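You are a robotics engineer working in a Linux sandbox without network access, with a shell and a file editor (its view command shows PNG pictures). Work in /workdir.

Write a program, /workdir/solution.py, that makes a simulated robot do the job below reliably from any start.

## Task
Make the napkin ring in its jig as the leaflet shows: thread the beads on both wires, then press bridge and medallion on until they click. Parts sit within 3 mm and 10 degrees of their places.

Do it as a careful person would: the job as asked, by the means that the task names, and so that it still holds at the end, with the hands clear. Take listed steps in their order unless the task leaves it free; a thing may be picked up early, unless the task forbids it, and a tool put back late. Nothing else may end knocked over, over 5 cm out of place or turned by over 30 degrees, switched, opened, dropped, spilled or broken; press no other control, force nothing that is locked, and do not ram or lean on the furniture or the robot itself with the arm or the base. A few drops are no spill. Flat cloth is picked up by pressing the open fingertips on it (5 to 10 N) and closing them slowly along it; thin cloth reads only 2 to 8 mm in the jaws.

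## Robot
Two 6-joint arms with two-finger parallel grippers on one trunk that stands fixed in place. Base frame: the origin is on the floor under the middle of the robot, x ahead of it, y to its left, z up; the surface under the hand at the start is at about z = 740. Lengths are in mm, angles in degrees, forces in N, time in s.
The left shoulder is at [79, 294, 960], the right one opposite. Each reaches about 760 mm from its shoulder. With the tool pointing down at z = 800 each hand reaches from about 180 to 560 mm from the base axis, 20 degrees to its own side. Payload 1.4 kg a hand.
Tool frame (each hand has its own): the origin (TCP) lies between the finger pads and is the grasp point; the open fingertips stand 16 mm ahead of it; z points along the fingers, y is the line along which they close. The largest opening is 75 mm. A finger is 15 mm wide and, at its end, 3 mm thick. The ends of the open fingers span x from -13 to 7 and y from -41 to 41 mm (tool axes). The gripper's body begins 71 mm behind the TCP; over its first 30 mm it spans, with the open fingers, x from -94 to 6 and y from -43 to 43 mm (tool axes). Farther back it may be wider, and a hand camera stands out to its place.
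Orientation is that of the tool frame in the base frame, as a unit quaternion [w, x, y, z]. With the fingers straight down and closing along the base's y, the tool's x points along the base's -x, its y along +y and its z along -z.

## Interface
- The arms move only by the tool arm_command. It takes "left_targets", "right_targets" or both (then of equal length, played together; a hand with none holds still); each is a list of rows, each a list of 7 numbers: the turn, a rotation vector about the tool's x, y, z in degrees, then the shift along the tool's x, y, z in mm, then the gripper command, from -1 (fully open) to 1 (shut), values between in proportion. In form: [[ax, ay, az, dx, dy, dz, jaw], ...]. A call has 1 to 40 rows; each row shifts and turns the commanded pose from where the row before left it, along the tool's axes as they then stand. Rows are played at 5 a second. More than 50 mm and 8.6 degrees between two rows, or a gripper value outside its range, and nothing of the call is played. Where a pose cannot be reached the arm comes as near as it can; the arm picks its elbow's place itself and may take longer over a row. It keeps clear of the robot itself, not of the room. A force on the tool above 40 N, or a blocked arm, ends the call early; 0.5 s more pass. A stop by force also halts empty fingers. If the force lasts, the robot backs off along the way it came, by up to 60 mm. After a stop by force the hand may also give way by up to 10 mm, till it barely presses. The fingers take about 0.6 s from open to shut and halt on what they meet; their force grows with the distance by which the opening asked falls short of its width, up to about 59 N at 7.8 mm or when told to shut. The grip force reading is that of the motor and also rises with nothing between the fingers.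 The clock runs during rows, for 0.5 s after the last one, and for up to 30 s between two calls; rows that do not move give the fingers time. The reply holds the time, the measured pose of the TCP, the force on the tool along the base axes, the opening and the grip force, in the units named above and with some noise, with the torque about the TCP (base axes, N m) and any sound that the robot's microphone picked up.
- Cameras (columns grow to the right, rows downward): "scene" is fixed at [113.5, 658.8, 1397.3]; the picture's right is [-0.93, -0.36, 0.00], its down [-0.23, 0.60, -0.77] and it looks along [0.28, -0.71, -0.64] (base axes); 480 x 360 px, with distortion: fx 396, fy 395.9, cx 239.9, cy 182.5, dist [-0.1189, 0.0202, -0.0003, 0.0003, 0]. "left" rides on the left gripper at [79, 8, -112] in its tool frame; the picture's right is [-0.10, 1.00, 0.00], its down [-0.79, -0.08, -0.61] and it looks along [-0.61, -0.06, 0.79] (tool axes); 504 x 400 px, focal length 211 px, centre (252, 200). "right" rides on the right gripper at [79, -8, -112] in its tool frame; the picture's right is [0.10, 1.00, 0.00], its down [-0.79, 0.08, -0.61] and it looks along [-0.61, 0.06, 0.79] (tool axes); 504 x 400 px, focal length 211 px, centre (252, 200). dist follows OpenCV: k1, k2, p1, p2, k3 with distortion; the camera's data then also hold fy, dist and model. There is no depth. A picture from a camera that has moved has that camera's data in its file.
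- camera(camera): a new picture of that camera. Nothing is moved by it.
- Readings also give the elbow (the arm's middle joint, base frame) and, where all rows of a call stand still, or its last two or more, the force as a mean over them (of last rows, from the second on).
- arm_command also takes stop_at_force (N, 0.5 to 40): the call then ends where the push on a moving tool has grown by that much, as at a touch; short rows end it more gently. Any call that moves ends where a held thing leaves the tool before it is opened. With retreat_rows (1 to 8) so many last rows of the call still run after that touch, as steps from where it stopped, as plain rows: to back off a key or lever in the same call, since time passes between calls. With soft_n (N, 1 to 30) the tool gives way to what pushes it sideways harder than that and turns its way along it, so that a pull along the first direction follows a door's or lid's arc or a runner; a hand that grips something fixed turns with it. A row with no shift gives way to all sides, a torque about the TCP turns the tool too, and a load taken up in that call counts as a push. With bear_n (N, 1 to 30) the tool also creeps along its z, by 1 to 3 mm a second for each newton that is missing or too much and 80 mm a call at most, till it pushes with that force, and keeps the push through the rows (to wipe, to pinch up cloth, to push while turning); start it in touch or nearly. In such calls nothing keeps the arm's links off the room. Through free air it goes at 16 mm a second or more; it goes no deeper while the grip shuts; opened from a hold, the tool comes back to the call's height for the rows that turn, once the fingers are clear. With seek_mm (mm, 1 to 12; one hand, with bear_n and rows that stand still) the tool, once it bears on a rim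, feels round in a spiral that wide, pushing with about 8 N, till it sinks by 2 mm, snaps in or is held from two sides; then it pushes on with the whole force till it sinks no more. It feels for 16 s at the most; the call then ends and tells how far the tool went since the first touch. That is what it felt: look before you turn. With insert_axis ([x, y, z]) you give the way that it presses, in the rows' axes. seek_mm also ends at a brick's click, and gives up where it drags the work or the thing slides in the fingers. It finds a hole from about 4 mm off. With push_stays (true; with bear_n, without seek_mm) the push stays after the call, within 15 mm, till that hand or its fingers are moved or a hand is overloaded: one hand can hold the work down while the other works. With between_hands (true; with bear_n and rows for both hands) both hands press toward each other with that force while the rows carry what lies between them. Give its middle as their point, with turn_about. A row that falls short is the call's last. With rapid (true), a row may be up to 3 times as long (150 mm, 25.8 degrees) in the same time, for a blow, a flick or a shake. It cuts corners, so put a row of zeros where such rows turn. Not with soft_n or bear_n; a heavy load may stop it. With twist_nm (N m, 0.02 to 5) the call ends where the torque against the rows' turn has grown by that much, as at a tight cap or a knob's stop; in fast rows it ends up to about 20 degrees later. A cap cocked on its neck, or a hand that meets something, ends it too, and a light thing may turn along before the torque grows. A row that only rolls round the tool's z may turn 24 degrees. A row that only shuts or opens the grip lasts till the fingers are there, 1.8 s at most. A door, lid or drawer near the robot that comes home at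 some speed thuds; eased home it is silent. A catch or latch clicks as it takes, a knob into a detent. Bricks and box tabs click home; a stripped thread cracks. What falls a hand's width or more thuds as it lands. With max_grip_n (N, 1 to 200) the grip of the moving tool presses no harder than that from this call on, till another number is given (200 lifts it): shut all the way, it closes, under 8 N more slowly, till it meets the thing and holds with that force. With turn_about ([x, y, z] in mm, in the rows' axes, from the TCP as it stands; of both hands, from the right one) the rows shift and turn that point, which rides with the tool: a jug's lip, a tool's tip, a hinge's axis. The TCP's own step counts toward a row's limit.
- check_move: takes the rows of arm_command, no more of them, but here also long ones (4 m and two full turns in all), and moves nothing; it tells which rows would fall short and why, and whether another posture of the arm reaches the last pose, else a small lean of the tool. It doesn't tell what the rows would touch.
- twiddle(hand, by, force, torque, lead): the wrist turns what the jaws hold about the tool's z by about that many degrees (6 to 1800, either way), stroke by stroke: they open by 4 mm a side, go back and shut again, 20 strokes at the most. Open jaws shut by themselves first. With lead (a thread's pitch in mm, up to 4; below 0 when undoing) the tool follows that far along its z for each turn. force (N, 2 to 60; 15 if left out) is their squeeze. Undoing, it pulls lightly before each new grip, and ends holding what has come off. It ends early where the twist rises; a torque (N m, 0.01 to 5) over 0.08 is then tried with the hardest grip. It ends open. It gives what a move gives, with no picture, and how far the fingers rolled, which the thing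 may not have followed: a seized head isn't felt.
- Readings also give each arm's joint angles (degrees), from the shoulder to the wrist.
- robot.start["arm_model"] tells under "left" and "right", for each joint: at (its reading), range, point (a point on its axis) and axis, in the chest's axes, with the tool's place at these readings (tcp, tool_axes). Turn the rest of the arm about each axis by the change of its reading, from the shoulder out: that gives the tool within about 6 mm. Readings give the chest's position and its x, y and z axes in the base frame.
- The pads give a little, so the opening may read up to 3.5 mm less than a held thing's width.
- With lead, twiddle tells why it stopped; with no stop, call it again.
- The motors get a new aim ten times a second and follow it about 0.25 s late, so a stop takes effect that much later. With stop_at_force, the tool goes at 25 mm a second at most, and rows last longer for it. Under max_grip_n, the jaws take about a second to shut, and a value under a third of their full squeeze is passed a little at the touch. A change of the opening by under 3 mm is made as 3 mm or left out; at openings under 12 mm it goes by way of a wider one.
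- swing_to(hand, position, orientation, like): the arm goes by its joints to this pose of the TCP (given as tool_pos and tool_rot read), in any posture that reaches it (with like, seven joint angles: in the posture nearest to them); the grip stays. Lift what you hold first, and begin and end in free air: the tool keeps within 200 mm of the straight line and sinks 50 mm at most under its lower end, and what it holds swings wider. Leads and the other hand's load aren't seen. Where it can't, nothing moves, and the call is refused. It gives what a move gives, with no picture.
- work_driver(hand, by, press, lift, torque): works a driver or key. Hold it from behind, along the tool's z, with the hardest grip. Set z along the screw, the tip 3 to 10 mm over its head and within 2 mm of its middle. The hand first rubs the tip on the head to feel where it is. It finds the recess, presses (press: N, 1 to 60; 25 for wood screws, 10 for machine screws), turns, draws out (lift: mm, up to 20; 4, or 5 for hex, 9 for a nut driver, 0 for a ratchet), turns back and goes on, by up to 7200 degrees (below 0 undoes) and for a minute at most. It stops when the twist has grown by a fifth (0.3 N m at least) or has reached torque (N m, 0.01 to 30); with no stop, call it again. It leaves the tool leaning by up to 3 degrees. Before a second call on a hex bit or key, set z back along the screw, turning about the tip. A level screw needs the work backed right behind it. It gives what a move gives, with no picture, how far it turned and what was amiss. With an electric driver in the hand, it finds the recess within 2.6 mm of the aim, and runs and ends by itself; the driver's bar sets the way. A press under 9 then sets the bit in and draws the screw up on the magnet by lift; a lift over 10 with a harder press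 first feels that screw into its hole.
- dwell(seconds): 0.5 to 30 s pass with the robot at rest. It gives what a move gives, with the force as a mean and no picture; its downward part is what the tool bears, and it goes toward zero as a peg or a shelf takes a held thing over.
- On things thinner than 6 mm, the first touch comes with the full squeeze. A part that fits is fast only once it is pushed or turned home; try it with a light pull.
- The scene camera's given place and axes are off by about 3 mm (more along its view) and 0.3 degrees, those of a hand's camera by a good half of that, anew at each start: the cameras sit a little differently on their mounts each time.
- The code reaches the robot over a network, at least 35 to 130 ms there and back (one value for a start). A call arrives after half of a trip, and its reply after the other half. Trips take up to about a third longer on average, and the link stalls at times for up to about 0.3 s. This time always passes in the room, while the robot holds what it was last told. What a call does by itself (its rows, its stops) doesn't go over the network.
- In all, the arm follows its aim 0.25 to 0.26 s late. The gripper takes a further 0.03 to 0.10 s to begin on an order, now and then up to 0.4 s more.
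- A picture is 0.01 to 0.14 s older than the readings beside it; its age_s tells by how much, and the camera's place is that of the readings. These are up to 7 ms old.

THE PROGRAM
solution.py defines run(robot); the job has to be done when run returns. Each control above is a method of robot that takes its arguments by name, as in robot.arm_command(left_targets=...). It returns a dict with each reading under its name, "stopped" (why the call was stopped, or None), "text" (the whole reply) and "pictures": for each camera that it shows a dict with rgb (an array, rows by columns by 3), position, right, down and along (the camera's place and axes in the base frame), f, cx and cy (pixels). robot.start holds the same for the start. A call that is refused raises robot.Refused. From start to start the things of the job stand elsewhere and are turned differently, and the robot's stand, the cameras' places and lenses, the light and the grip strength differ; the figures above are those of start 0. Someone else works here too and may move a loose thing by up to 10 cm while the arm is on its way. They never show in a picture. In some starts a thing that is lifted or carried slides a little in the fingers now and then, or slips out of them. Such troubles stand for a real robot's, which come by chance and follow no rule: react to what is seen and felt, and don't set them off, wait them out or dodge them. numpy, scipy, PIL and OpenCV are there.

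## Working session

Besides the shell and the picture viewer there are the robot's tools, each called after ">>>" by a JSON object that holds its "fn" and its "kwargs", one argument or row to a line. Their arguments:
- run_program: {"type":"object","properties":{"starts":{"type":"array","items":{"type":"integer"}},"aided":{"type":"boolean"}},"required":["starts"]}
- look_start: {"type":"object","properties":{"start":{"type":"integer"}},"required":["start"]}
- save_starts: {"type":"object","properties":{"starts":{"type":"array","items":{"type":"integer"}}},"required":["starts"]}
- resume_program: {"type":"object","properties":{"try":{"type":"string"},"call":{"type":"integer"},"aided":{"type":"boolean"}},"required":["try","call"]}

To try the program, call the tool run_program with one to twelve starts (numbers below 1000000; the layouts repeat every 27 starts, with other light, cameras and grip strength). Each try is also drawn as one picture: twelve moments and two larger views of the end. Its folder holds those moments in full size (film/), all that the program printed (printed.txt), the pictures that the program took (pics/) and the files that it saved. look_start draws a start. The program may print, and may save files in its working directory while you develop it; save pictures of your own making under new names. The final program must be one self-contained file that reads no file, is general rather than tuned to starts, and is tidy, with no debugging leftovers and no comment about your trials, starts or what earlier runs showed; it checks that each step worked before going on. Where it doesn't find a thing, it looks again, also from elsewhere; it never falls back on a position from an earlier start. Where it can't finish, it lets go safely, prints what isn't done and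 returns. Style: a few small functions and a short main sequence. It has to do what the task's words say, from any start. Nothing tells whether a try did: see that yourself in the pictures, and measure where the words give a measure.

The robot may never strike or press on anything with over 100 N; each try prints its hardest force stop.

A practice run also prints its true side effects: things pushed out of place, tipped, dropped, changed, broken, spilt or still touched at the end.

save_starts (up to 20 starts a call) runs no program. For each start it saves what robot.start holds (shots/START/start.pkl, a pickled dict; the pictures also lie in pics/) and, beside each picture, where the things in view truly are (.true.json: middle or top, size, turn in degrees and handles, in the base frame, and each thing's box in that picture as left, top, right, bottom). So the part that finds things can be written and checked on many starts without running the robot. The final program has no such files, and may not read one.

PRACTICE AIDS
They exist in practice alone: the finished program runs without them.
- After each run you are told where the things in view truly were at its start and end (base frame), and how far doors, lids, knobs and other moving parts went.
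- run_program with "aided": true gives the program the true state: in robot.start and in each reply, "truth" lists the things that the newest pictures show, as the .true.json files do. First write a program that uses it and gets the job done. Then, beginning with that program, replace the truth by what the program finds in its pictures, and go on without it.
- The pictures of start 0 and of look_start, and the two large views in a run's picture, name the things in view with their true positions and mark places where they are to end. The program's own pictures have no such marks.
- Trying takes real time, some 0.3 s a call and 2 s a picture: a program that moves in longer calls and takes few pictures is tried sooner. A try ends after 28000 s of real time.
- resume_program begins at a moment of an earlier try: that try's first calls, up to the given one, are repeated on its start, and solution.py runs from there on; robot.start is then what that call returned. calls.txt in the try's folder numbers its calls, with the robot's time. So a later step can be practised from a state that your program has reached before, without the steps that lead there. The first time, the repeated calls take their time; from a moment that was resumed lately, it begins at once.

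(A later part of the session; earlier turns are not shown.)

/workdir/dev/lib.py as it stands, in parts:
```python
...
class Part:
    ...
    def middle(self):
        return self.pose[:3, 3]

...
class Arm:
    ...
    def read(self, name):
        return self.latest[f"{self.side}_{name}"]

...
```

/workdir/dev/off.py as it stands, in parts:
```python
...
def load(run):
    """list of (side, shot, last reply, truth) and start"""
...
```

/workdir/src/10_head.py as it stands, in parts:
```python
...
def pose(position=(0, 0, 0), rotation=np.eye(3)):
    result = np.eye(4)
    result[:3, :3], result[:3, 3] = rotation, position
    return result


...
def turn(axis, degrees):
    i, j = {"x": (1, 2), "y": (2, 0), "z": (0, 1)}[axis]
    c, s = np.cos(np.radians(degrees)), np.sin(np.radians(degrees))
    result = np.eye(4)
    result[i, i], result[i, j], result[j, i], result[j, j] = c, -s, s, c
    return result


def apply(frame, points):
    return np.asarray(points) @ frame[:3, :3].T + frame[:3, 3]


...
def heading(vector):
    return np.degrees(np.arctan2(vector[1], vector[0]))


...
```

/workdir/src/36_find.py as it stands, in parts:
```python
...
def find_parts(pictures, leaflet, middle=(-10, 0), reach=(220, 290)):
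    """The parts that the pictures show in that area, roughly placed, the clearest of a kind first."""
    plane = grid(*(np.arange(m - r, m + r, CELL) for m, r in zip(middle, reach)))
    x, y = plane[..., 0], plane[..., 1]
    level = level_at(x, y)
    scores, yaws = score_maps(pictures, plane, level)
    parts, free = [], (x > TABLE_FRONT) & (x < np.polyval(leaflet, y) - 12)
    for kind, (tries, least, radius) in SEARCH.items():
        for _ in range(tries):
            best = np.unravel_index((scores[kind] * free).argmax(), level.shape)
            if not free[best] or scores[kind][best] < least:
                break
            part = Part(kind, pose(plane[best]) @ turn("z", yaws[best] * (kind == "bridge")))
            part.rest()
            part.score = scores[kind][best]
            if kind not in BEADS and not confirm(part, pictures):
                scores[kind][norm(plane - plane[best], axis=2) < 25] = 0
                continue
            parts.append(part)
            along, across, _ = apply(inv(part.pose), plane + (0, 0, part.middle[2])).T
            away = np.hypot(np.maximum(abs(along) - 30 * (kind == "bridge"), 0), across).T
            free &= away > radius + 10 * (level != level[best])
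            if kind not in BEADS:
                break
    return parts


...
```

```bash
cd /workdir && cat src/60_plan.py src/70_bench.py src/80_job.py
```

```text
# ---------------------------------------------------------------- planning

class Ground:
    """A map of heights, grown by several margins, to keep the hand clear of things."""
    HALF = 400

    def __init__(self, pieces, leaflet):
        x, y, _ = grid(*[np.arange(-self.HALF, self.HALF + 1.0)] * 2).transpose(2, 0, 1)
        heights = np.maximum(2.1 * (x - np.polyval(leaflet, y) + 4), 0).astype(np.float32)
        for piece in [corners(*box[:4], 0, box[4]) for box in [JIG, *BOARDS, *STUDS]] + pieces:
            hull = cv2.convexHull(np.round(piece[:, 1::-1] + self.HALF).astype(np.int32))
            heights = np.maximum(heights, cv2.fillConvexPoly(np.zeros_like(heights), hull, piece[:, 2].max()))
        self.maps = {margin: cv2.dilate(heights, cv2.getStructuringElement(cv2.MORPH_ELLIPSE, (2 * margin + 1,) * 2))
                     for margin in (1, 4, 7, 14, 25)}

    def room(self, points, margin):
        """How high the lowest of the points stands over the ground."""
        i, j = np.clip(np.round(points[..., :2]).astype(int) + self.HALF, 0, 2 * self.HALF).T
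        return (points[..., 2] - self.maps[margin][i, j].T).min(-1)

    def cost(self, arm, tool, *openings):
        """Infinite where the hand would touch something, else the more the nearer it comes."""
        tips = apply(tool, np.concatenate([finger_points(opening, -12, 16, 2.5) for opening in openings]))
        rest = apply(tool, np.r_[finger_points(max(openings), -60, -12, 9), arm.body])
        if self.room(tips, 1) < 0.4 or self.room(rest, 7) < 4:
            return np.inf
        return 1.5 * (self.room(tips, 4) < 0.4) + 0.3 * (self.room(tips, 7) < 0.4) + 1.0 * (self.room(rest, 14) < 12)


def strain(arm, tools, rise=0.0):
    """How awkward poses are for the arm, also with the tool that much higher; infinite out of reach."""
    total = np.where(tools[..., 1, 3] * arm.sign + 300 - abs(arm.model.true_foot()[1, 3]) > -170, 0, np.inf)
    for joints in (arm.model.joints(tools), arm.model.joints(shift(z=rise) @ tools)):
        room = np.minimum(joints - JOINT_LOW, JOINT_HIGH - joints)
        total = total + np.where(room.min(-1) < 0, np.inf, np.exp(-room.clip(0) / 9).sum(-1))
    return total + (joints[..., 4] / 70) ** 2 + (joints[..., 5] / 150) ** 2 + (joints[..., 0] / 120) ** 2


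def spins(axis, degrees):
    return np.array([turn(axis, each) for each in degrees])


def grips(part):
    """Ways to hold the part: the tool in its frame, the width held, the opening before, a cost."""
    if part.kind in BEADS:
        ways = [(np.eye(4), 2 * BEADS[part.kind][0], 14)]
    elif part.kind == "bridge":
        ways = [(turn("z", yaw), 9, 14) for yaw in (0, 180)]
        ways += [(shift(z=3.25) @ turn("x", roll), 15.5, 14) for roll in (90, -90)]
    else:
        ways = [(shift(z=-2.5) @ turn("z", yaw), 56, 14) for yaw in range(0, 360, 10)]
    pads = [(x, z, min(FINGER_FRONT - x, 16 - z, (15 * (x + 7) + 13 * (16 - z)) / 19.85))
            for x in (-3.5, -1, 1, 2.5) for z in (7, 9, 10.2, 11.2, 12, 12.7, 13.4)]
    rows = [(frame @ spin @ shift(-x, 0, -z), width, width + gap, 8 * np.exp(-margin / 1.5))
            for frame, width, gap in ways for spin in spins("y", range(0, 360, 5 if len(ways) < 5 else 10))
            for x, z, margin in pads]
    return [np.array(column) for column in zip(*rows)]


def same_places(part):
    """Poses that the part may be taken to have, as it is round or lines up in the fingers, with costs."""
    if part.kind == "bridge":
        rolls = np.array([0, 8, -8, 16, -16, 24, -24])
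        return part.pose @ spins("x", rolls), abs(rolls) / 12
    if part.kind == "medallion":
        return part.pose[None], np.zeros(1)
    yaws = range(0, 360, 10) if is_upright(part) else (0, 180)
    return part.pose @ spins("z", yaws), np.zeros(len(yaws))


def is_upright(part):
    return part.pose[2, 2] > 0.95


Plan = collections.namedtuple("Plan", "arm grip pick place width opening")


def plan_move(bench, part, goals, goal_costs):
    """The best arm, grip and goal to bring the part to one of the goals, or None."""
    ground, (places, place_costs) = bench.ground(part), same_places(part)
    tools, widths, openings, grip_costs = grips(part)
    downward = (places[:, 2, :3] @ tools[:, :3, 2].T).min(0) < -0.5
    best, best_cost = None, np.inf
    for arm in bench.arms:
        options = []
        for k in np.flatnonzero(downward):
            picks = places @ tools[k]
            tips = finger_points(int(openings[k]), 16, 16, 20) @ picks[:, :3, :3].transpose(0, 2, 1) + picks[:, None, :3, 3]
            clear = ground.room(tips, 1) > 0.4
            if clear.any():
                pick_costs = np.where(clear, place_costs + strain(arm, picks, 90), np.inf)
                if np.isfinite(pick_costs.min()):
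                    put_costs = goal_costs + strain(arm, goals @ tools[k], 50)
                    options.append((grip_costs[k] + pick_costs.min() + put_costs.min(), k, pick_costs, put_costs))
        for least, k, pick_costs, put_costs in sorted(options, key=lambda option: option[0]):
            if least >= best_cost:
                break
            width, opening = int(widths[k]), int(openings[k])
            pick_cost, pick = cheapest(pick_costs, lambda i: ground.cost(arm, places[i] @ tools[k], width, opening))
            if np.isfinite(pick_cost):
                put_cost, put = cheapest(put_costs, lambda i: ground.cost(arm, goals[i] @ tools[k], width, width + 8))
                cost = grip_costs[k] + pick_cost + put_cost + 0.3 * (arm is not bench.arm)
                if cost < best_cost:
                    best_cost = cost
                    best = Plan(arm, tools[k], inv(part.pose) @ places[pick], goals[put], widths[k], opening)
    bench.last_cost = best_cost
    return best


def cheapest(costs, more):
    """The least of costs[i] + more(i), and that i; more is asked only where it can matter."""
    best = (np.inf, 0)
    for i in np.argsort(costs):
        if costs[i] >= best[0]:
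            break
        best = min(best, (costs[i] + more(i), i))
    return best
# ---------------------------------------------------------------- the bench

SURVEY = [((-130, 90, 160), -10, -5), ((-20, 30, 150), -75, 10), ((50, 110, 150), -10, 25)]  # for the left arm


class Bench:
    """Both arms, the loose parts as last seen and the ring as far as it is built."""

    def __init__(self, robot):
        latest = dict(robot.start)
        self.arms = [Arm(robot, side, latest) for side in ARM_FOOT]
        self.parts, self.built, self.held = [], [], None
        self.leaflet = np.array([0.0, 170.0])

    def ring_pieces(self):
        wires = [lathe([(2, WIRE_FOOT), (2, WIRE_TOP)], 8) + (0, y, 0) for y in WIRE_Y]
        frame = corners(-4.5, 4.5, -37, 37, JIG[4], WIRE_FOOT)
        return wires + [frame] + [piece for part in self.built for piece in part.placed_pieces()]

    def ground(self, without=None, ring=True):
        loose = [piece for part in self.parts if part is not without for piece in part.placed_pieces()]
        return Ground(loose + (self.ring_pieces() if ring else []), self.leaflet)

    def look(self):
        picture = self.arm.look()
        for piece in self.ring_pieces():
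            picture.hide(piece)
        return picture

    def use(self, arm):
        if arm is not self.arm:
            self.park()
            self.arm = arm

    def park(self):
        arm = self.arm
        reading = shift(240, 30 * arm.sign, -10) @ pointing(0, 0)
        self.travel(arm.model.tool(solve_joints(reading)))

    def travel(self, goal):
        """Go by the joints, lifted over whatever stands in the way, and straight down at the end."""
        arm, ground = self.arm, self.ground(self.held)
        start, end = arm.joints, arm.model.joints(goal)
        count = max(int(abs(end - start).sum() / 14), len(straight(arm.tool, goal, 35, 7)))
        tools = np.array([arm.model.tool(joints) for joints in np.linspace(start, end, count + 1)])
        points = np.r_[finger_points(int(arm.asked_opening or 20), -60, 16, 9), arm.body]
        if self.held:
            points = np.r_[points, apply(self.held.pose, np.concatenate(self.held.pieces)[::3])]
        spots = points @ tools[:, :3, :3].transpose(0, 2, 1) + tools[:, None, :3, 3]
        lifts = np.maximum(np.maximum(18 - ground.room(spots, 25), 50 - spots[..., 2].min(1)), 0)
        steps = np.arange(count + 1)
        lifts = (lifts - 12 * np.maximum(abs(steps - steps[:, None]) - 1, 0)).max(1)
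        tools[:, 2, 3] += lifts
        path = straight(arm.tool, tools[0], 25) + [tools[0]] * int(lifts[0] > 15) + list(tools[1:])
        path += [tools[-1]] * int(lifts[-1] > 15) + straight(tools[-1], goal, 20)
        if not arm.follow(arm.model.joints(np.array(path))):
            raise Trouble(f"the {arm.side} arm was stopped on its way")
        if norm(arm.tool[:3, 3] - goal[:3, 3]) > 4:
            arm.line(goal, stop_at_force=15)
        if norm(arm.tool[:3, 3] - goal[:3, 3]) > 12:
            raise Trouble(f"the {arm.side} arm did not get to its place")

    def survey(self):
        """Look at the bench with both hands and list the loose parts."""
        pictures = []
        for arm in sorted(self.arms, key=lambda arm: arm is not self.arm):
            self.use(arm)
            arm.grip(FULL_OPENING)
            pictures.append(self.find_jig())
            for (x, y, z), yaw, pitch in SURVEY:
                tools = np.array([shift(x, y * arm.sign, z) @ pointing(yaw * arm.sign, more) for more in range(pitch, 55, 5)])
                for tool in tools[strain(arm, tools) < 3][:1]:
                    self.travel(tool)
                    pictures.append(self.look())
        self.leaflet = find_leaflet(pictures)
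        self.parts = find_parts(pictures, self.leaflet)

    def find_jig(self):
        arm = self.arm
        for x, y, yaw, pitch in [(370, 240, 20, 15), (330, 180, 0, 10), (400, 330, 35, 20)]:
            reading = shift(x, -y * arm.sign, -20) @ pointing(-yaw * arm.sign, pitch)
            self.travel(arm.model.tool(solve_joints(reading)))
            picture = self.look()
            if picture.placed:
                return picture
        raise Trouble("the jig was not found")

    def view(self, target, yaws):
        """Pictures of a place from about those directions, counted from the arm's own."""
        arm, ground, pictures = self.arm, self.ground(), []
        ahead = heading(target - arm.model.true_foot()[:3, 3])
        for wish in yaws:
            ways = list(itertools.product((55, 75, 95, 115), range(-100, 101, 10), range(-10, 50, 5)))
            tools = np.array([shift(*target) @ shift(z=z) @ pointing(ahead + yaw, pitch) for z, yaw, pitch in ways])
            wishes = [z / 60 + abs(yaw - wish) / 15 + abs(pitch - 10) / 25 for z, yaw, pitch in ways]
            cost, best = cheapest(strain(arm, tools, 40) + wishes, lambda i: ground.cost(arm, shift(z=-15) @ tools[i], 75))
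            if np.isfinite(cost):
                self.travel(tools[best])
                pictures.append(self.look())
        return pictures

    def inspect(self, kind):
        """The nearest-to-hand part of that kind, fitted to close views."""
        for _ in range(3):
            for part in [part for part in self.parts if part.kind == kind][:1]:
                self.use(min(self.arms, key=lambda arm: norm(arm.model.true_foot()[:2, 3] - part.middle[:2])
                             - 40 * (arm is self.arm)))
                self.arm.grip(FULL_OPENING)
                views = self.view(part.middle, (-50, 50))
                if views and confirm(part, views):
                    if kind in BEADS and not is_upright(part):
                        views += self.view(part.middle, (100, 0, -100))
                        fit_any(part, views)
                    return part
            self.survey()
        raise Trouble(f"no {kind} was found")
# ---------------------------------------------------------------- taking and putting down

def pick(bench, part, plan):
    """Take the part; afterwards bench.held is the part with its pose in the tool's frame."""
    arm = plan.arm
    bench.use(arm)
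    arm.grip(plan.opening)
    bench.travel(shift(z=32) @ part.pose @ plan.pick @ plan.grip)
    doubt = [3, 3, 0.2, 0.01, 0.01, 3 if part.kind == "bridge" else 0.01]
    before = part.middle.copy()
    share = fit_part(part, [bench.look()], doubt)[0]
    note('pregrasp', share, part.middle - before, err(part))
    if share < 0.3:
        raise Trouble(f"the {part.kind} is no longer where it was")
    tool = part.pose @ plan.pick @ plan.grip
    arm.line(shift(z=14) @ tool)
    arm.settle((0, 0, 0), tool[:3, 3] + (0, 0, 14), 1.2)
    if not arm.nudge(tool[:3, 3] + (0, 0, 1) - arm.tool[:3, 3], stop_at_force=12):
        raise Trouble(f"the fingers met something at the {part.kind}")
    miss = arm.settle((0, 0, 0), tool[:3, 3], 1.3, 0.7)
    bench.look()
    arm.grip(0)
    note('grasp', miss, arm.read('opening'), arm.read('ft_force'))
    bench.parts.remove(part)
    bench.held, planned = part, inv(plan.grip)
    part.pose = pose(apply(inv(arm.tool), part.middle) * (1, 0, 1) + planned[:3, 3] * (0, 1, 0), planned[:3, :3])
    check_hold(bench, plan)
    arm.nudge(UP * 20)
    check_hold(bench, plan)


def check_hold(bench, plan):
    if not -4.5 < bench.arm.read("opening") - plan.width < 1.5:
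        raise Trouble(f"the {bench.held.kind} is not in the fingers as it should be")


def hold_at(bench, goal):
    """The tool's pose that puts the held part there."""
    return goal @ inv(bench.held.pose)


def let_go(bench, opening):
    part, arm = bench.held, bench.arm
    part.pose, bench.held = arm.tool @ part.pose, None
    arm.grip(min(opening, FULL_OPENING))
    return part


def put_down(bench, plan):
    arm = bench.arm
    bench.travel(shift(z=15) @ hold_at(bench, plan.place))
    check_hold(bench, plan)
    bench.look()
    arm.nudge(plan.place[:3, 3] - apply(arm.tool, bench.held.middle), stop_at_force=8)
    bench.parts.insert(0, let_go(bench, plan.opening))
    arm.nudge(UP * 20)


def free_spots(bench, part):
    """A few places on the bare table in front of the jig with the most room round them."""
    spots = grid(np.arange(-170, -60, 10), np.arange(-150, 151, 10)).reshape(-1, 3)
    ground = bench.ground(part)
    room = cv2.distanceTransform((ground.maps[1] == 0).astype(np.uint8), cv2.DIST_L2, 5)
    room = np.minimum(room[tuple((spots[:, :2] + ground.HALF).astype(int).T)], 60.0)
    chosen = []
    while len(chosen) < 4 and room.max() > (20 if part.kind in BEADS else 40):
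        chosen.append(spots[room.argmax()])
        room[norm(spots - chosen[-1], axis=1) < 60] = 0
    return chosen


def resting_goals(bench, part):
    """Where to put the part down for a better grip, and what each pose leaves to be done."""
    if part.kind in BEADS:
        turns = [(turn("z", yaw) @ turn("y", tilt + flip), abs(tilt) / 8 + 3 * (abs(tilt) > 22))
                 for yaw in range(0, 360, 15) for tilt in range(-90, 90, 10) for flip in (0, 180)]
    elif part.kind == "bridge":
        turns = [(turn("z", yaw) @ turn("x", roll), 0) for yaw in range(0, 360, 15) for roll in (90, -90, 0)]
    else:
        turns = [(turn("z", yaw), abs(yaw) / 30) for yaw in range(-180, 180, 10)]
    points = np.concatenate(part.pieces)
    goals = [(shift(*spot) @ shift(z=1 - apply(turned, points)[:, 2].min()) @ turned, cost)
             for turned, cost in turns for spot in free_spots(bench, part)] if False else []
    spots = free_spots(bench, part)
    for turned, cost in turns:
        height = 1 - apply(turned, points)[:, 2].min()
        goals += [(shift(x, y, height) @ turned, cost) for x, y, _ in spots]
    if not goals:
        raise Trouble("there is no room on the table")
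    return [np.array(column) for column in zip(*goals)]


def fetch(bench, kind, goals, costs):
    """Take a part of that kind so that it can be brought to one of the goals; regrip it where needed."""
    for _ in range(5):
        part = bench.inspect(kind)
        note('inspected', kind, part.middle, part.pose[:3, 2], err(part))
        plan = plan_move(bench, part, goals, costs) if kind not in BEADS or is_upright(part) else None
        if plan:
            note('plan', show(part, plan), bench.last_cost)
            pick(bench, part, plan)
            return plan
        plan = plan_move(bench, part, *resting_goals(bench, part))
        if not plan:
            raise Trouble(f"the {kind} cannot be reached")
        note('regrip', show(part, plan), bench.last_cost)
        pick(bench, part, plan)
        put_down(bench, plan)
    raise Trouble(f"no fitting grip on the {kind} was found")


# ---------------------------------------------------------------- the steps

def stack_top(bench, y):
    return WIRE_FOOT + sum(2 * BEADS[part.kind][1] for part in bench.built if part.kind in BEADS and part.middle[1] == y)


def thread_bead(bench, colour, y):
    half = BEADS[colour][1]
    over, seat = np.array([0, y, WIRE_TOP + half + 3]), np.array([0, y, stack_top(bench, y) + half])
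    goals = shift(*over) @ spins("z", range(0, 360, 10))
    plan = fetch(bench, colour, goals, np.zeros(len(goals)))
    arm, bead = bench.arm, bench.held
    bench.travel(shift(z=6) @ hold_at(bench, plan.place))
    check_hold(bench, plan)
    bench.look()
    miss = arm.settle(bead.middle, over)
    note('over', miss, err(bead, arm.tool))
    for depth in (WIRE_TOP - 4, seat[2] + 8):
        target = np.array([0, y, min(depth, WIRE_TOP - 4)])
        if bench.ground(ring=False).cost(arm, shift(*target - over) @ hold_at(bench, plan.place), 25) < 1:
            ok = arm.nudge(target - apply(arm.tool, bead.middle), stop_at_force=10)
            note('down', ok, apply(arm.tool, bead.middle), arm.read('ft_force'))
    if apply(arm.tool, bead.middle)[2] > WIRE_TOP:
        raise Trouble(f"the {colour} bead did not go onto the wire")
    let_go(bench, plan.width + 8).pose = pose(seat)
    arm.line(shift(z=22) @ plan.place @ plan.grip)
    picture = arm.look()
    note('seat', fit_part(Part(colour, pose(seat)), [picture], [1, 1, 1, .01, .01, .01], (3, 2)), err(bead))
    bench.built.append(bead)


def main(robot):
    bench = Bench(robot)
    for arm in bench.arms:
        bench.arm = arm
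        bench.park()
    bench.survey()
    note('parts', [(p.kind, p.middle.round()) for p in bench.parts], bench.leaflet)
    for colour in BEAD_ORDER:
        for y in WIRE_Y:
            thread_bead(bench, colour, y)
    bench.park()
    pickle.dump(([a.model for a in bench.arms], bench.parts, bench.built, bench.leaflet), open('state.pkl', 'wb'))
```

```bash
cd /workdir && cat dev/mk.sh dev/tail_log.py dev/off.py dev/t_parts.py /tmp/a.py dev/view.py
```

```text
#!/bin/bash
# usage: dev/mk.sh [dev main file]   (no argument: final program; "log": final main with logging)
cd /workdir
python - "$@" <<'P'
import sys,glob
t='\n\n'.join(open(f).read().strip('\n')+'\n' for f in sorted(glob.glob('src/*.py')))
open('dev/lib.py','w').write(t)
if len(sys.argv)>1:
    t+=open('dev/tail_log.py').read()
    for f in sys.argv[1:]:
        if f!='log': t+='\n'+open(f).read()
open('solution.py','w').write(t)
P


# ================= dev only
import pickle, traceback, builtins, time as _time
np.set_printoptions(precision=2, suppress=True, linewidth=220)
_LOG = []
_TXT = []
def note(*a):
    _TXT.append('[%d/%d] ' % (_N[0], _N[1]) + ' '.join(str(x) for x in a))
_N = [0, 0]
class Proxy:
    def __init__(s, robot):
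        s._r = robot; s.start = robot.start; s.Refused = robot.Refused; s.truth = robot.start.get('truth')
        _LOG.append(('start', {}, {k: v for k, v in robot.start.items()}))
    def __getattr__(s, name):
        f = getattr(s._r, name)
        def call(**k):
            r = f(**k); d = {a: b for a, b in r.items() if a != 'pictures'}
            _N[1] += 1
            if name == 'camera':
                d['pictures'] = {c: {a: b for a, b in p.items() if a != 'rgb'} for c, p in r['pictures'].items()}; s.truth = r.get('truth')
            else:
                _N[0] += 1
                if r.get('stopped') or 'sound' in r['text']: note(name, 'STOP', r.get('stopped'), [l for l in r['text'].split('\n') if 'sound' in l])
            _LOG.append((name, k, d)); return r
        return call
def run(robot):
    try: main(Proxy(robot))
    except Exception: note(traceback.format_exc()); print(traceback.format_exc()[-600:])
    pickle.dump(_LOG, open('log.pkl', 'wb')); open('notes.txt', 'w').write('\n'.join(_TXT) + '\n')
_KIND={'white bead':'white','blue bead':'blue','gold bead':'gold','green bead':'green','brass bridge':'bridge','jar medallion':'medallion'}
_FR=[]
def err(part, frame=np.eye(4)):
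    """estimate minus truth (aided runs)"""
    T=[d['truth'] for n,k,d in _LOG if d.get('truth') and n in('camera','start')]
    if not T: return ''
    if not _FR: _FR.extend([t['centre'] for L in T for t in L if 'frame' in t['name']][:1])
    c=apply(frame@part.pose,{'bridge':(0,0,3),'medallion':(0,0,-6)}.get(part.kind,(0,0,0)))
    L=[(c-(np.array(t['centre'])-[_FR[0][0],_FR[0][1],740]),t['tilt'],t['yaw']) for t in T[-1] if _KIND.get(t['name'])==part.kind]
    if not L: return 'ERR none'
    e,tl,yw=min(L,key=lambda l:norm(l[0]));return 'ERR %s tilt %d yaw %d'%(e.round(1),tl,yw)
def show(part,plan):
    def d(T):
        q=plan.arm.model.joints(T);return 'z%s y%s q%s'%(T[:3,2].round(2),T[:3,1].round(2),q.round().astype(int))
    return '%s w%.1f pad%s pick %s | put %s %s'%(plan.arm.side,plan.width,inv(plan.grip)[:3,3].round(1),d(part.pose@plan.pick@plan.grip),plan.place[:3,3].round(),d(plan.place@plan.grip))
import sys,pickle,glob; sys.path.insert(0,'/workdir/dev')
from lib import *
from PIL import Image
np.set_printoptions(precision=2,suppress=True,linewidth=200)
def load(run):
    """list of (side, shot, last reply, truth) and start"""
    L=pickle.load(open(run+'/log.pkl','rb'));out=[]
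    if isinstance(L[0],dict):
        s=int(run.split('start')[1]);S=pickle.load(open(f'/workdir/shots/{s}/start.pkl','rb'))
        return [(e['hand'],e['pic'],e['r'],e['truth']) for e in L],S
    files=iter(f for f in sorted(glob.glob(run+'/pics/*.png'),key=lambda f:int(f.split('/')[-1].split('_')[0])) if '/000_' not in f);last=L[0][2]
    for name,k,d in L[1:]:
        if name=='camera':
            p=dict(d['pictures'][k['camera']]);p['file']=next(files);p['rgb']=np.array(Image.open(p['file']).convert('RGB'));out.append((k['camera'],p,last,d.get('truth')))
        elif 'left_tool_pos' in d: last=d
    return out,L[0][2]
def rd(r,h):
    q=r[h+'_tool_rot'];return pose(r[h+'_tool_pos'],Rotation.from_quat([*q[1:],q[0]]).as_matrix())
def cam(p): return pose(p['position'],Rotation.from_matrix(np.column_stack([p[k] for k in('right','down','along')])).as_matrix())
def replay(run,verbose=False):
    P,S=load(run);M={h:ArmModel(S,h) for h in ARM_FOOT};out=[]
    for h,p,r,t in P:
        m=M[h];pic=Picture(p);op=r[h+'_opening'];q=solve_joints(inv(ARM_FOOT[h])@rd(r,h))
        if op>70: m.learn_mount(pic,op)
        pic.pose=m.mount
        for hull in hand_hulls(op): pic.hide(hull)
        before=m.tool(q);ok=m.learn(pic,q);pic.hide(corners(-5,5,-38,38,16,79),1);pic.sort_colours();pic.side=h;pic.truth=t;pic.tool=m.tool(q);pic.file=p.get('file');pic.reply=r;pic.raw=p['rgb'];pic.ok=ok;pic.share=m.share;pic.step=step_of(m.tool(q)@inv(before),before[:3,3])
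        if verbose: print(h,ok,'%.2f'%m.share,pic.step)
        out.append(pic)
    return out,M,S

KIND={'white bead':'white','blue bead':'blue','gold bead':'gold','green bead':'green','brass bridge':'bridge','jar medallion':'medallion'}
def truths(P,S):
    allT=list(S.get('truth') or [])+[t for p in P for t in (p.truth or [])];fr=[t for t in allT if 'frame' in t['name']][0]['centre'];D={}
    for t in allT:
        if t['name'] in KIND: D[tuple(t['centre'])]=dict(t,kind=KIND[t['name']],p=np.array(t['centre'])-[fr[0],fr[1],740])
    return list(D.values())
def overlay(p,parts=(),z=2,jig=True):
    im=cv2.resize(p.raw,None,fx=z,fy=z,interpolation=cv2.INTER_CUBIC)
    def dot(u,c):
        for a in u: cv2.circle(im,tuple(np.round(((a+.5)*z-.5)*8).astype(int)),6,c,-1,cv2.LINE_AA,3)
    if jig:
        E=jig_edges(p.eye)[:,:3];dot(p.project(E[p.shows(E)]),(0,255,255))
    for f in parts:
        if p.depth(f.middle)>30:
            pts=outline(p,f.placed_pieces())[0];dot(p.project(pts[::2]),(255,0,255));dot(p.project(apply(f.pose,[(0,0,7.)])),(0,255,0))
    return im[::-1,::-1]
def tparts(T):
    return [Part(t['kind'],pose(t['p'])) for t in T if t['kind'] in BEADS]
import sys,time; sys.path.insert(0,'/workdir/dev')
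from off import *
for run in sorted(glob.glob('runs/008_*')):
    P,M,S=replay(run);T=truths(P,S);lf=find_leaflet(P);F=find_parts(P,lf);print(run,len(T),len(F),lf,np.array([p.share for p in P]));o=[]
    for f in F:
        t=min(T,key=lambda t:norm(t['p'][:2]-f.middle[:2]));d=norm(t['p'][:2]-f.middle[:2])
        if t['kind']!=f.kind or d>8: print('   FALSE',f.kind,f.middle,'%.2f'%f.score,t['kind'],round(d));continue
        if f.kind=='green': continue
        V=sorted([p for p in P if p.shows(f.middle[None]).all()],key=lambda p:norm(p.eye-f.middle))[:4];sh=fit_any(f,V)
        c=apply(f.pose,{'bridge':(0,0,3),'medallion':(0,0,-6)}.get(f.kind,(0,0,0)));tl=angle(f.pose[:3,2],UP)
        if f.kind in BEADS and tl<10 and t['tilt']<5: o.append('%s%s'%(f.kind[0],np.round(c-t['p'],1)))
        else: print('   ',f.kind,'%.2f'%f.score,c-t['p'],sh,'tilt %.0f/%d yaw %.0f/%d'%(tl,t['tilt'],heading(f.pose[:,0]),t['yaw']),np.array(getattr(f,'tries',getattr(f,'match',0))))
    print('   ',' '.join(o).replace('  ',' '))
import sys,time; sys.path.insert(0,'/workdir/dev')
from off import *
import lib
exec(open('dev/tail_log.py').read().split('def show')[1].join(['def show','']))
class R: pass
for run in sorted(glob.glob('runs/008_*')):
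    P,M,S=replay(run);r=R();r.start=S;b=Bench(r)
    for a in b.arms: a.model=M[a.side]
    b.leaflet=find_leaflet(P);b.parts=find_parts(P,b.leaflet);print(run,len(b.parts))
    for f in b.parts:
        if f.kind=='green': continue
        t0=time.time();confirm(f,P)
        if f.kind in BEADS: G=shift(0,30,89)@spins('z',range(0,360,10));C=np.zeros(36)
        elif f.kind=='bridge': G=np.array([shift(0,0,84)@turn('z',y)@turn('x',r) for y in(90,-90) for r in(0,6,-6,12,-12)]);C=np.array([0,.5,.5,1.5,1.5]*2)
        else: G=shift(0,0,100)[None];C=np.zeros(1)
        pl=plan_move(b,f,G,C) if f.kind not in BEADS or is_upright(f) else None;tag=''
        if not pl: pl=plan_move(b,f,*resting_goals(b,f));tag='REGRIP %s'%(pl and pl.place[:3,2])
        if f.kind not in BEADS or tag or b.last_cost>3.5: print('  ',f.kind,f.middle.round(),'%.1fs %.1f'%(time.time()-t0,b.last_cost),tag,pl and show(f,pl).replace('  ',' '))
import sys
from PIL import Image, ImageDraw
# usage: view.py out scale cols [crop x0,y0,x1,y1 (after rotation) or -] files...
out,scale,cols,crop=sys.argv[1],float(sys.argv[2]),int(sys.argv[3]),sys.argv[4]
ims=[]
for f in sys.argv[5:]:
    im=Image.open(f).convert('RGB')
    if 'scene' not in f and 'film' not in f: im=im.rotate(180)
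    if crop!='-': im=im.crop([int(v) for v in crop.split(',')])
    im=im.resize((int(im.width*scale),int(im.height*scale)),Image.BICUBIC)
    ImageDraw.Draw(im).text((3,3),f.split('/')[-1],fill=(255,255,0))
    ims.append(im)
w=max(i.width for i in ims);h=max(i.height for i in ims)
W=Image.new('RGB',(w*min(cols,len(ims)),h*((len(ims)+cols-1)//cols)))
for k,i in enumerate(ims): W.paste(i,(w*(k%cols),h*(k//cols)))
W.save(out)
```

```bash
cd /workdir && dev/mk.sh log && time python dev/t_parts.py 2>&1 | cut -c1-220
```

```text
runs/008_start1 12 10 [ -0.23 211.25] [0.95 0.97 0.9  0.93 0.97 1.   0.94 0.93]
    medallion 0.89 [-0.32 -0.04  0.24] [1. 1. 1. 1.] tilt 1/0 yaw -77/-167 0.6247562648326381
    bridge 0.81 [-0.4   0.05 -1.66] [0.91 0.91 0.73 0.65] tilt 90/90 yaw 4/-176 [0.43 0.83 0.72]
    b[ 0.3 -0.4 -0. ] g[0.6 0. 0.2] g[-0.7 0.1 0.7] w[-0.2 -0.1 -0.2] w[ 0.1 -0.2 -0.1] w[-0.2 -0.6 -0. ]
runs/008_start10 12 11 [  0.03 173.8 ] [0.92 0.93 0.82 0.86 0.95 0.98 0.89 0.89]
    medallion 0.85 [ 0.93 -0.09 -0.99] [0.88 1.   0.88 0.9 ] tilt 5/7 yaw -76/-166 0.6051254279331706
    bridge 0.94 [-0.54  0.15 -0.1 ] [0.79 0.84 0.9  0.87] tilt 90/90 yaw 30/31 [1.07 0.69 0.82]
    b[-0.2 -0.4 0.1] b[ 0. -0.5 0.1] g[-0.6 0.  0.2] g[-0.8 -0.6 0.9] w[-0.1 0.1 -0.1] w[-0.5 -0.8 0.4] w[ 0.1 -1.3 0.3]
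runs/008_start12 12 11 [ -0.15 185.  ] [1.   1.   0.95 0.96 0.97 0.98 0.93 0.86]
    medallion 0.92 [-0.28 -0.65 -0.31] [1. 1. 1. 1.] tilt 1/0 yaw 20/-70 0.6435134523043602
    bridge 0.78 [-0.49 -0.34  0.77] [0.87 0.75 0.7  0.71] tilt 90/90 yaw 162/-18 [0.68 0.87 0.75]
    b[0. 0.5 0.2] g[0.1 0.5 0.7] g[0. 0.1 0.7] w[ 0. -0.3 -0.2] w[-0.6 -0.2 0.2] w[ 0.  1.1 -0.3] w[-0.6 0.8 -0. ]
runs/008_start13 12 12 [ -0.15 195.61] [0.98 0.99 0.91 0.95 0.95 1.   0.93 0.95]
    medallion 0.84 [-0.25  0.39 -0.3 ] [1. 1. 1.] tilt 2/0 yaw -6/-96 0.6006958456939481
    bridge 0.90 [-0.49  0.15  0.26] [0.72 0.95 0.84] tilt 3/0 yaw 78/77 [0.69 0.54 0.84]
    gold 0.92 [-1.18 -0.08  0.35] [0.9  1.   0.75 0.53] tilt 56/112 yaw -58/139 0
    b[-0.1 0.  0.2] b[-0.4 -0.3 0.1] g[0.2 0.4 0.4] w[-0.1 0.3 0. ] w[-1. -0.5 0.1] w[-0.6 0.2 -0. ] w[-0.2 -0.4 0. ]
runs/008_start2 12 10 [  0.05 215.47] [0.99 1.   0.91 0.96 0.98 1.   0.96 0.94]
    medallion 0.81 [ 0.13 -0.35 -0.78] [1. 1. 1.] tilt 2/0 yaw -165/104 0.5222844864150882
    bridge 0.90 [ 0.51  0.57 -0.81] [0.83 0.81 0.91 0.72] tilt 89/90 yaw 27/27 [0.99 0.44 0.74]
    gold 0.78 [-0.29 -0.16  0.46] [1.   0.88 0.85 0.93] tilt 56/127 yaw 68/-120 0
    b[-0.7 0.  0.6] g[-0.8 -0.5 0.9] w[-0.6 0.1 0.5] w[-0.6 -0.  0.8] w[-0.5 0.6 0.3] w[-1. -0.6 0.3]
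runs/008_start22 12 11 [ -0.07 180.09] [0.98 1.   0.97 0.96 0.94 0.99 0.8  0.95]
    medallion 0.87 [-0.12 -0.42  0.12] [1. 1. 1. 1.] tilt 1/0 yaw -154/116 0.6421378822469511
    bridge 0.68 [-0.63 -0.88  0.75] [0.95 0.88 0.79] tilt 91/90 yaw 52/-128 [0.47 1.16 0.82]
    b[-0.3 0.2 -0.1] b[ 0.5 -0.7 0.2] g[ 0.1 -0.2 0.3] w[ 0.4 0.2 -0.1] w[-0.4 0.2 -0.1] w[-0.1 0.2 0.2] w[-0.1 0.3 0.2]
runs/008_start25 12 10 [ -0.07 191.68] [1.   1.   0.88 0.99 0.99 1.   0.97 0.93]
    medallion 0.81 [ 0.97 -0.79 -0.97] [0.92 1.   1.   1.  ] tilt 2/0 yaw 5/-85 0.5573186493126316
    bridge 0.59 [-1.02  0.45 -0.01] [0.88 0.91 0.72 0.76] tilt 90/90 yaw 122/122 [0.96 0.44 0.76]
    b[ 0.1 -0.2 -0.1] b[ 0.2 -0.4 0. ] g[-0. -0.2 0.6] w[ 0.2 -0. -0.1] w[-0.4 0.3 0.3] w[-0.5 -0.4 0. ] w[ 0.2 -0.7 -0. ]
runs/008_start26 12 10 [ -0.15 207.09] [0.98 0.98 0.95 0.95 0.97 0.95 0.9  0.93]
    medallion 0.88 [-0.22 -0.38 -0.57] [0.96 1.   0.92 1.  ] tilt 1/0 yaw 47/-44 0.6315366573208587
    bridge 0.90 [ 0.74 -0.81 -1.24] [0.92 0.79 0.68] tilt 89/90 yaw 110/-70 [0.26 0.91 0.79]
    b[-0.1 -0.3 0.1] b[-0.3 0.1 0.2] g[-0.1 -0.5 0.7] w[-0.2 0.4 0.1] w[-0.6 0.  0.5] w[-0.4 0. -0. ]
runs/008_start3 12 12 [  0.07 195.65] [0.94 1.   0.92 0.92 0.96 0.99 0.91 0.94]
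    medallion 0.54 [ 0.89  0.64 -1.35] [0.96 1.   1.   1.  ] tilt 33/34 yaw 44/-56 0.5234257531768282
    bridge 0.74 [-0.92 -0.74 -0.23] [0.71 0.73 0.87 0.8 ] tilt 91/90 yaw 48/48 [0.9  0.29 0.7 ]
    blue 0.93 [-0.06  0.29  0.09] [1.   0.96 1.   1.  ] tilt 56/116 yaw 68/-167 0
    b[-0.8 -0.1 -0.1] g[-0.1 0.2 0.4] g[0.3 0.4 0.6] w[-0.6 0.3 -0. ] w[-0.2 0.1 0. ] w[-0.2 0.5 0.1] w[-0.4 0.6 0.2]
real	0m37.318s
user	0m38.046s
sys	0m0.947s
```

View /workdir/start0/pics/000_scene.png

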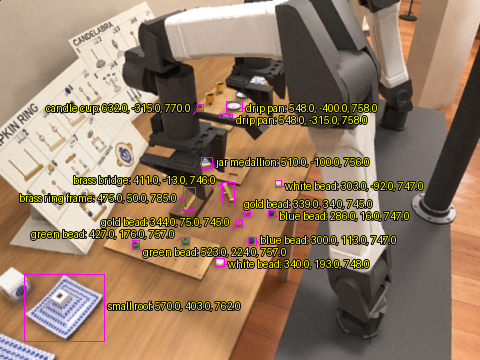

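```bash
cd /workdir && python - <<'E'
s=open('src/36_find.py').read()
s=s.replace("""            along, across, _ = apply(inv(part.pose), plane + (0, 0, part.middle[2])).T
            away = np.hypot(np.maximum(abs(along) - 30 * (kind == "bridge"), 0), across).T
""","""            spots = apply(turn("z", -heading(part.pose[:, 0])), plane - part.middle)
            away = np.hypot(np.maximum(abs(spots[..., 0]) - 30 * (kind == "bridge"), 0), spots[..., 1])
""")
open('src/36_find.py','w').write(s)
E
dev/mk.sh log && time python dev/t_parts.py 2>&1 | grep -E "^runs|FALSE" | cut -c1-120
python - <<'E'
import json,glob,numpy as np
np.set_printoptions(precision=0,suppress=True)
for s in range(27):
    T={}
    for f in glob.glob(f'/workdir/shots/{s}/pics/*.true.json'):
        d=json.load(open(f));d=d if isinstance(d,list) else d.get('things',d)
        for t in d: T[(t['name'],tuple(t['centre']))]=t
    fr=[t for t in T.values() if 'frame' in t['name']]
    if not fr: print(s,'no frame');continue
    c=np.array(fr[0]['centre']);c[2]=740
    print(s,c[:2],[(t['name'][-6:],(np.array(t['centre'])-c).round().astype(int).tolist(),t['yaw'],t['tilt']) for t in T.values() if 'bridge' in t['name'] or 'jar med' in t['name']])
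E
```

```text
runs/008_start1 12 12 [ -0.23 211.25] [0.95 0.97 0.9  0.93 0.97 1.   0.94 0.93]
runs/008_start10 12 12 [  0.03 173.8 ] [0.92 0.93 0.82 0.86 0.95 0.98 0.89 0.89]
runs/008_start12 12 12 [ -0.15 185.  ] [1.   1.   0.95 0.96 0.97 0.98 0.93 0.86]
runs/008_start13 12 12 [ -0.15 195.61] [0.98 0.99 0.91 0.95 0.95 1.   0.93 0.95]
runs/008_start2 12 12 [  0.05 215.47] [0.99 1.   0.91 0.96 0.98 1.   0.96 0.94]
runs/008_start22 12 12 [ -0.07 180.09] [0.98 1.   0.97 0.96 0.94 0.99 0.8  0.95]
runs/008_start25 12 12 [ -0.07 191.68] [1.   1.   0.88 0.99 0.99 1.   0.97 0.93]
runs/008_start26 12 12 [ -0.15 207.09] [0.98 0.98 0.95 0.95 0.97 0.95 0.9  0.93]
runs/008_start3 12 12 [  0.07 195.65] [0.94 1.   0.92 0.92 0.96 0.99 0.91 0.94]
0 [475.  50.] [('bridge', [-64, -63, 6], 130.0, 90), ('allion', [35, -150, 16], -90.0, 0)]
1 [525.  50.] [('bridge', [-100, 86, 6], -176.0, 90), ('allion', [-174, -85, 6], -167.0, 0)]
2 [525. -50.] [('bridge', [98, -12, 6], 27.0, 90), ('allion', [10, -139, 16], 104.0, 0)]
3 [475. 100.] [('bridge', [-151, -31, 6], 48.0, 90), ('allion', [89, -190, 15], -56.0, 34)]
4 [475. 100.] [('bridge', [-127, 87, 6], 101.0, 90), ('allion', [-132, -5, 6], -91.0, 0)]
5 [475. -50.] [('bridge', [-189, 131, 6], -109.0, 90), ('allion', [16, -146, 16], 161.0, 0)]
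6 [525. 100.] [('bridge', [99, 66, 6], -140.0, 90), ('allion', [15, -123, 16], -11.0, 0)]
7 [475. 100.] [('bridge', [137, -149, 6], -98.0, 90), ('allion', [20, -139, 16], -18.0, 0)]
8 [475.  50.] [('bridge', [114, -204, 6], 58.0, 90), ('allion', [-18, -140, 16], -80.0, 0)]
9 [475. -50.] [('bridge', [86, 56, 6], -125.0, 90), ('allion', [-160, -86, 6], -110.0, 0)]
10 [475.  50.] [('bridge', [73, 15, 6], 31.0, 90), ('allion', [107, -169, 7], -166.0, 7)]
11 [475.   0.] [('bridge', [19, -122, 16], 64.0, 90), ('allion', [-158, -49, 6], 139.0, 0)]
12 [575.  50.] [('bridge', [-166, 76, 6], -18.0, 90), ('allion', [-109, -55, 6], -70.0, 0)]
13 [475. -50.] [('bridge', [-119, -185, 8], 77.0, 0), ('allion', [-169, 113, 6], -96.0, 0)]
14 [475.  50.] [('bridge', [-101, -131, 6], 69.0, 90), ('allion', [-143, -9, 6], -45.0, 0)]
15 [475.  50.] [('bridge', [-172, 124, 6], -162.0, 90), ('allion', [-107, -32, 6], -97.0, 0)]
16 [525.  50.] [('bridge', [-4, -179, 16], -25.0, 90), ('allion', [-142, -180, 6], -103.0, 0)]
17 [475. 100.] [('bridge', [-118, -173, 6], 102.0, 90), ('allion', [68, 25, 6], -128.0, 0)]
18 [475. -50.] [('bridge', [-150, 118, 6], 88.0, 90), ('allion', [-115, 27, 6], 37.0, 0)]
19 [525.  50.] [('bridge', [118, -136, 6], 53.0, 90), ('allion', [130, 26, 6], 59.0, 0)]
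20 [475.   0.] [('bridge', [6, -117, 16], 51.0, 90), ('allion', [-157, 32, 6], 143.0, 0)]
21 [475.   0.] [('bridge', [79, -63, 6], 162.0, 90), ('allion', [-153, 79, 6], -151.0, 0)]
22 [ 475. -100.] [('bridge', [-192, 55, 6], -128.0, 90), ('allion', [-143, -36, 6], 116.0, 0)]
23 [475. -50.] [('bridge', [-132, 141, 6], -93.0, 90), ('allion', [-179, -74, 6], 82.0, 0)]
24 [ 475. -100.] [('bridge', [-143, -173, 6], -53.0, 90), ('allion', [-5, -152, 16], -3.0, 0)]
25 [525.  50.] [('bridge', [-147, 5, 6], 122.0, 90), ('allion', [139, -178, 6], -85.0, 0)]
26 [475.   0.] [('bridge', [-75, -176, 16], -70.0, 90), ('allion', [101, -7, 6], -44.0, 0)]
real	0m37.588s
user	0m38.496s
sys	0m0.867s
```

```bash
cd /workdir && ls runs/011_start1 runs/011_start1/film runs/010_start1/pics runs/009_start1/pics | head -100; python -c "
from PIL import Image;import glob
for f in sorted(glob.glob('runs/011_start1/film/*'))[:20]: print(f,Image.open(f).size)"
```

```text
runs/009_start1/pics:
000_left.json
000_left.png
000_right.json
000_right.png
000_scene.json
000_scene.png
006_left.json
006_left.png
008_left.json
008_left.png
011_left.json
011_left.png

runs/010_start1/pics:
000_left.json
000_left.png
000_right.json
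000_right.png
000_scene.json
000_scene.png
006_right.json
006_right.png
008_right.json
008_right.png
011_right.json
011_right.png
016_left.json
016_left.png
018_left.json
018_left.png
021_left.json
021_left.png
027_left.json
027_left.png
031_left.json
031_left.png
033_left.json
033_left.png
036_left.json
036_left.png
041_left.json
041_left.png
049_left.json
049_left.png
050_right.json
050_right.png
055_right.json
055_right.png
062_left.json
062_left.png
063_right.json
063_right.png
065_right.json
065_right.png
067_right.json
067_right.png
073_left.json
073_left.png
085_left.json
085_left.png
087_left.json
087_left.png
090_left.json
090_left.png
094_left.json
094_left.png
102_left.json
102_left.png
103_right.json
103_right.png
107_right.json
107_right.png
111_right.json
111_right.png
112_left.json
112_left.png
113_right.json
113_right.png
115_right.json
115_right.png
117_right.json
117_right.png
123_left.json
123_left.png
135_left.json
135_left.png
137_left.json
137_left.png
139_left.json
139_left.png
143_left.json
143_left.png
150_left.json
150_left.png
151_right.json
151_right.png
156_right.json
156_right.png
160_left.json
runs/011_start1/film/00_0s.png (640, 400)
runs/011_start1/film/01_13s.png (640, 400)
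runs/011_start1/film/02_25s.png (640, 400)
runs/011_start1/film/03_36s.png (640, 400)
runs/011_start1/film/04_48s.png (640, 400)
runs/011_start1/film/05_60s.png (640, 400)
runs/011_start1/film/06_79s.png (640, 400)
runs/011_start1/film/07_91s.png (640, 400)
runs/011_start1/film/08_102s.png (640, 400)
runs/011_start1/film/09_114s.png (640, 400)
runs/011_start1/film/10_128s.png (640, 400)
runs/011_start1/film/11_138s.png (640, 400)
```

```bash
cd /workdir && python dev/view.py v/a.png 1 3 - runs/010_start1/pics/{050,055,063,103,111,156}_right.png; python dev/view.py v/b.png 1 2 - runs/011_start1/film/{03,04,05,07}*.png
```

```text
(no output)
```

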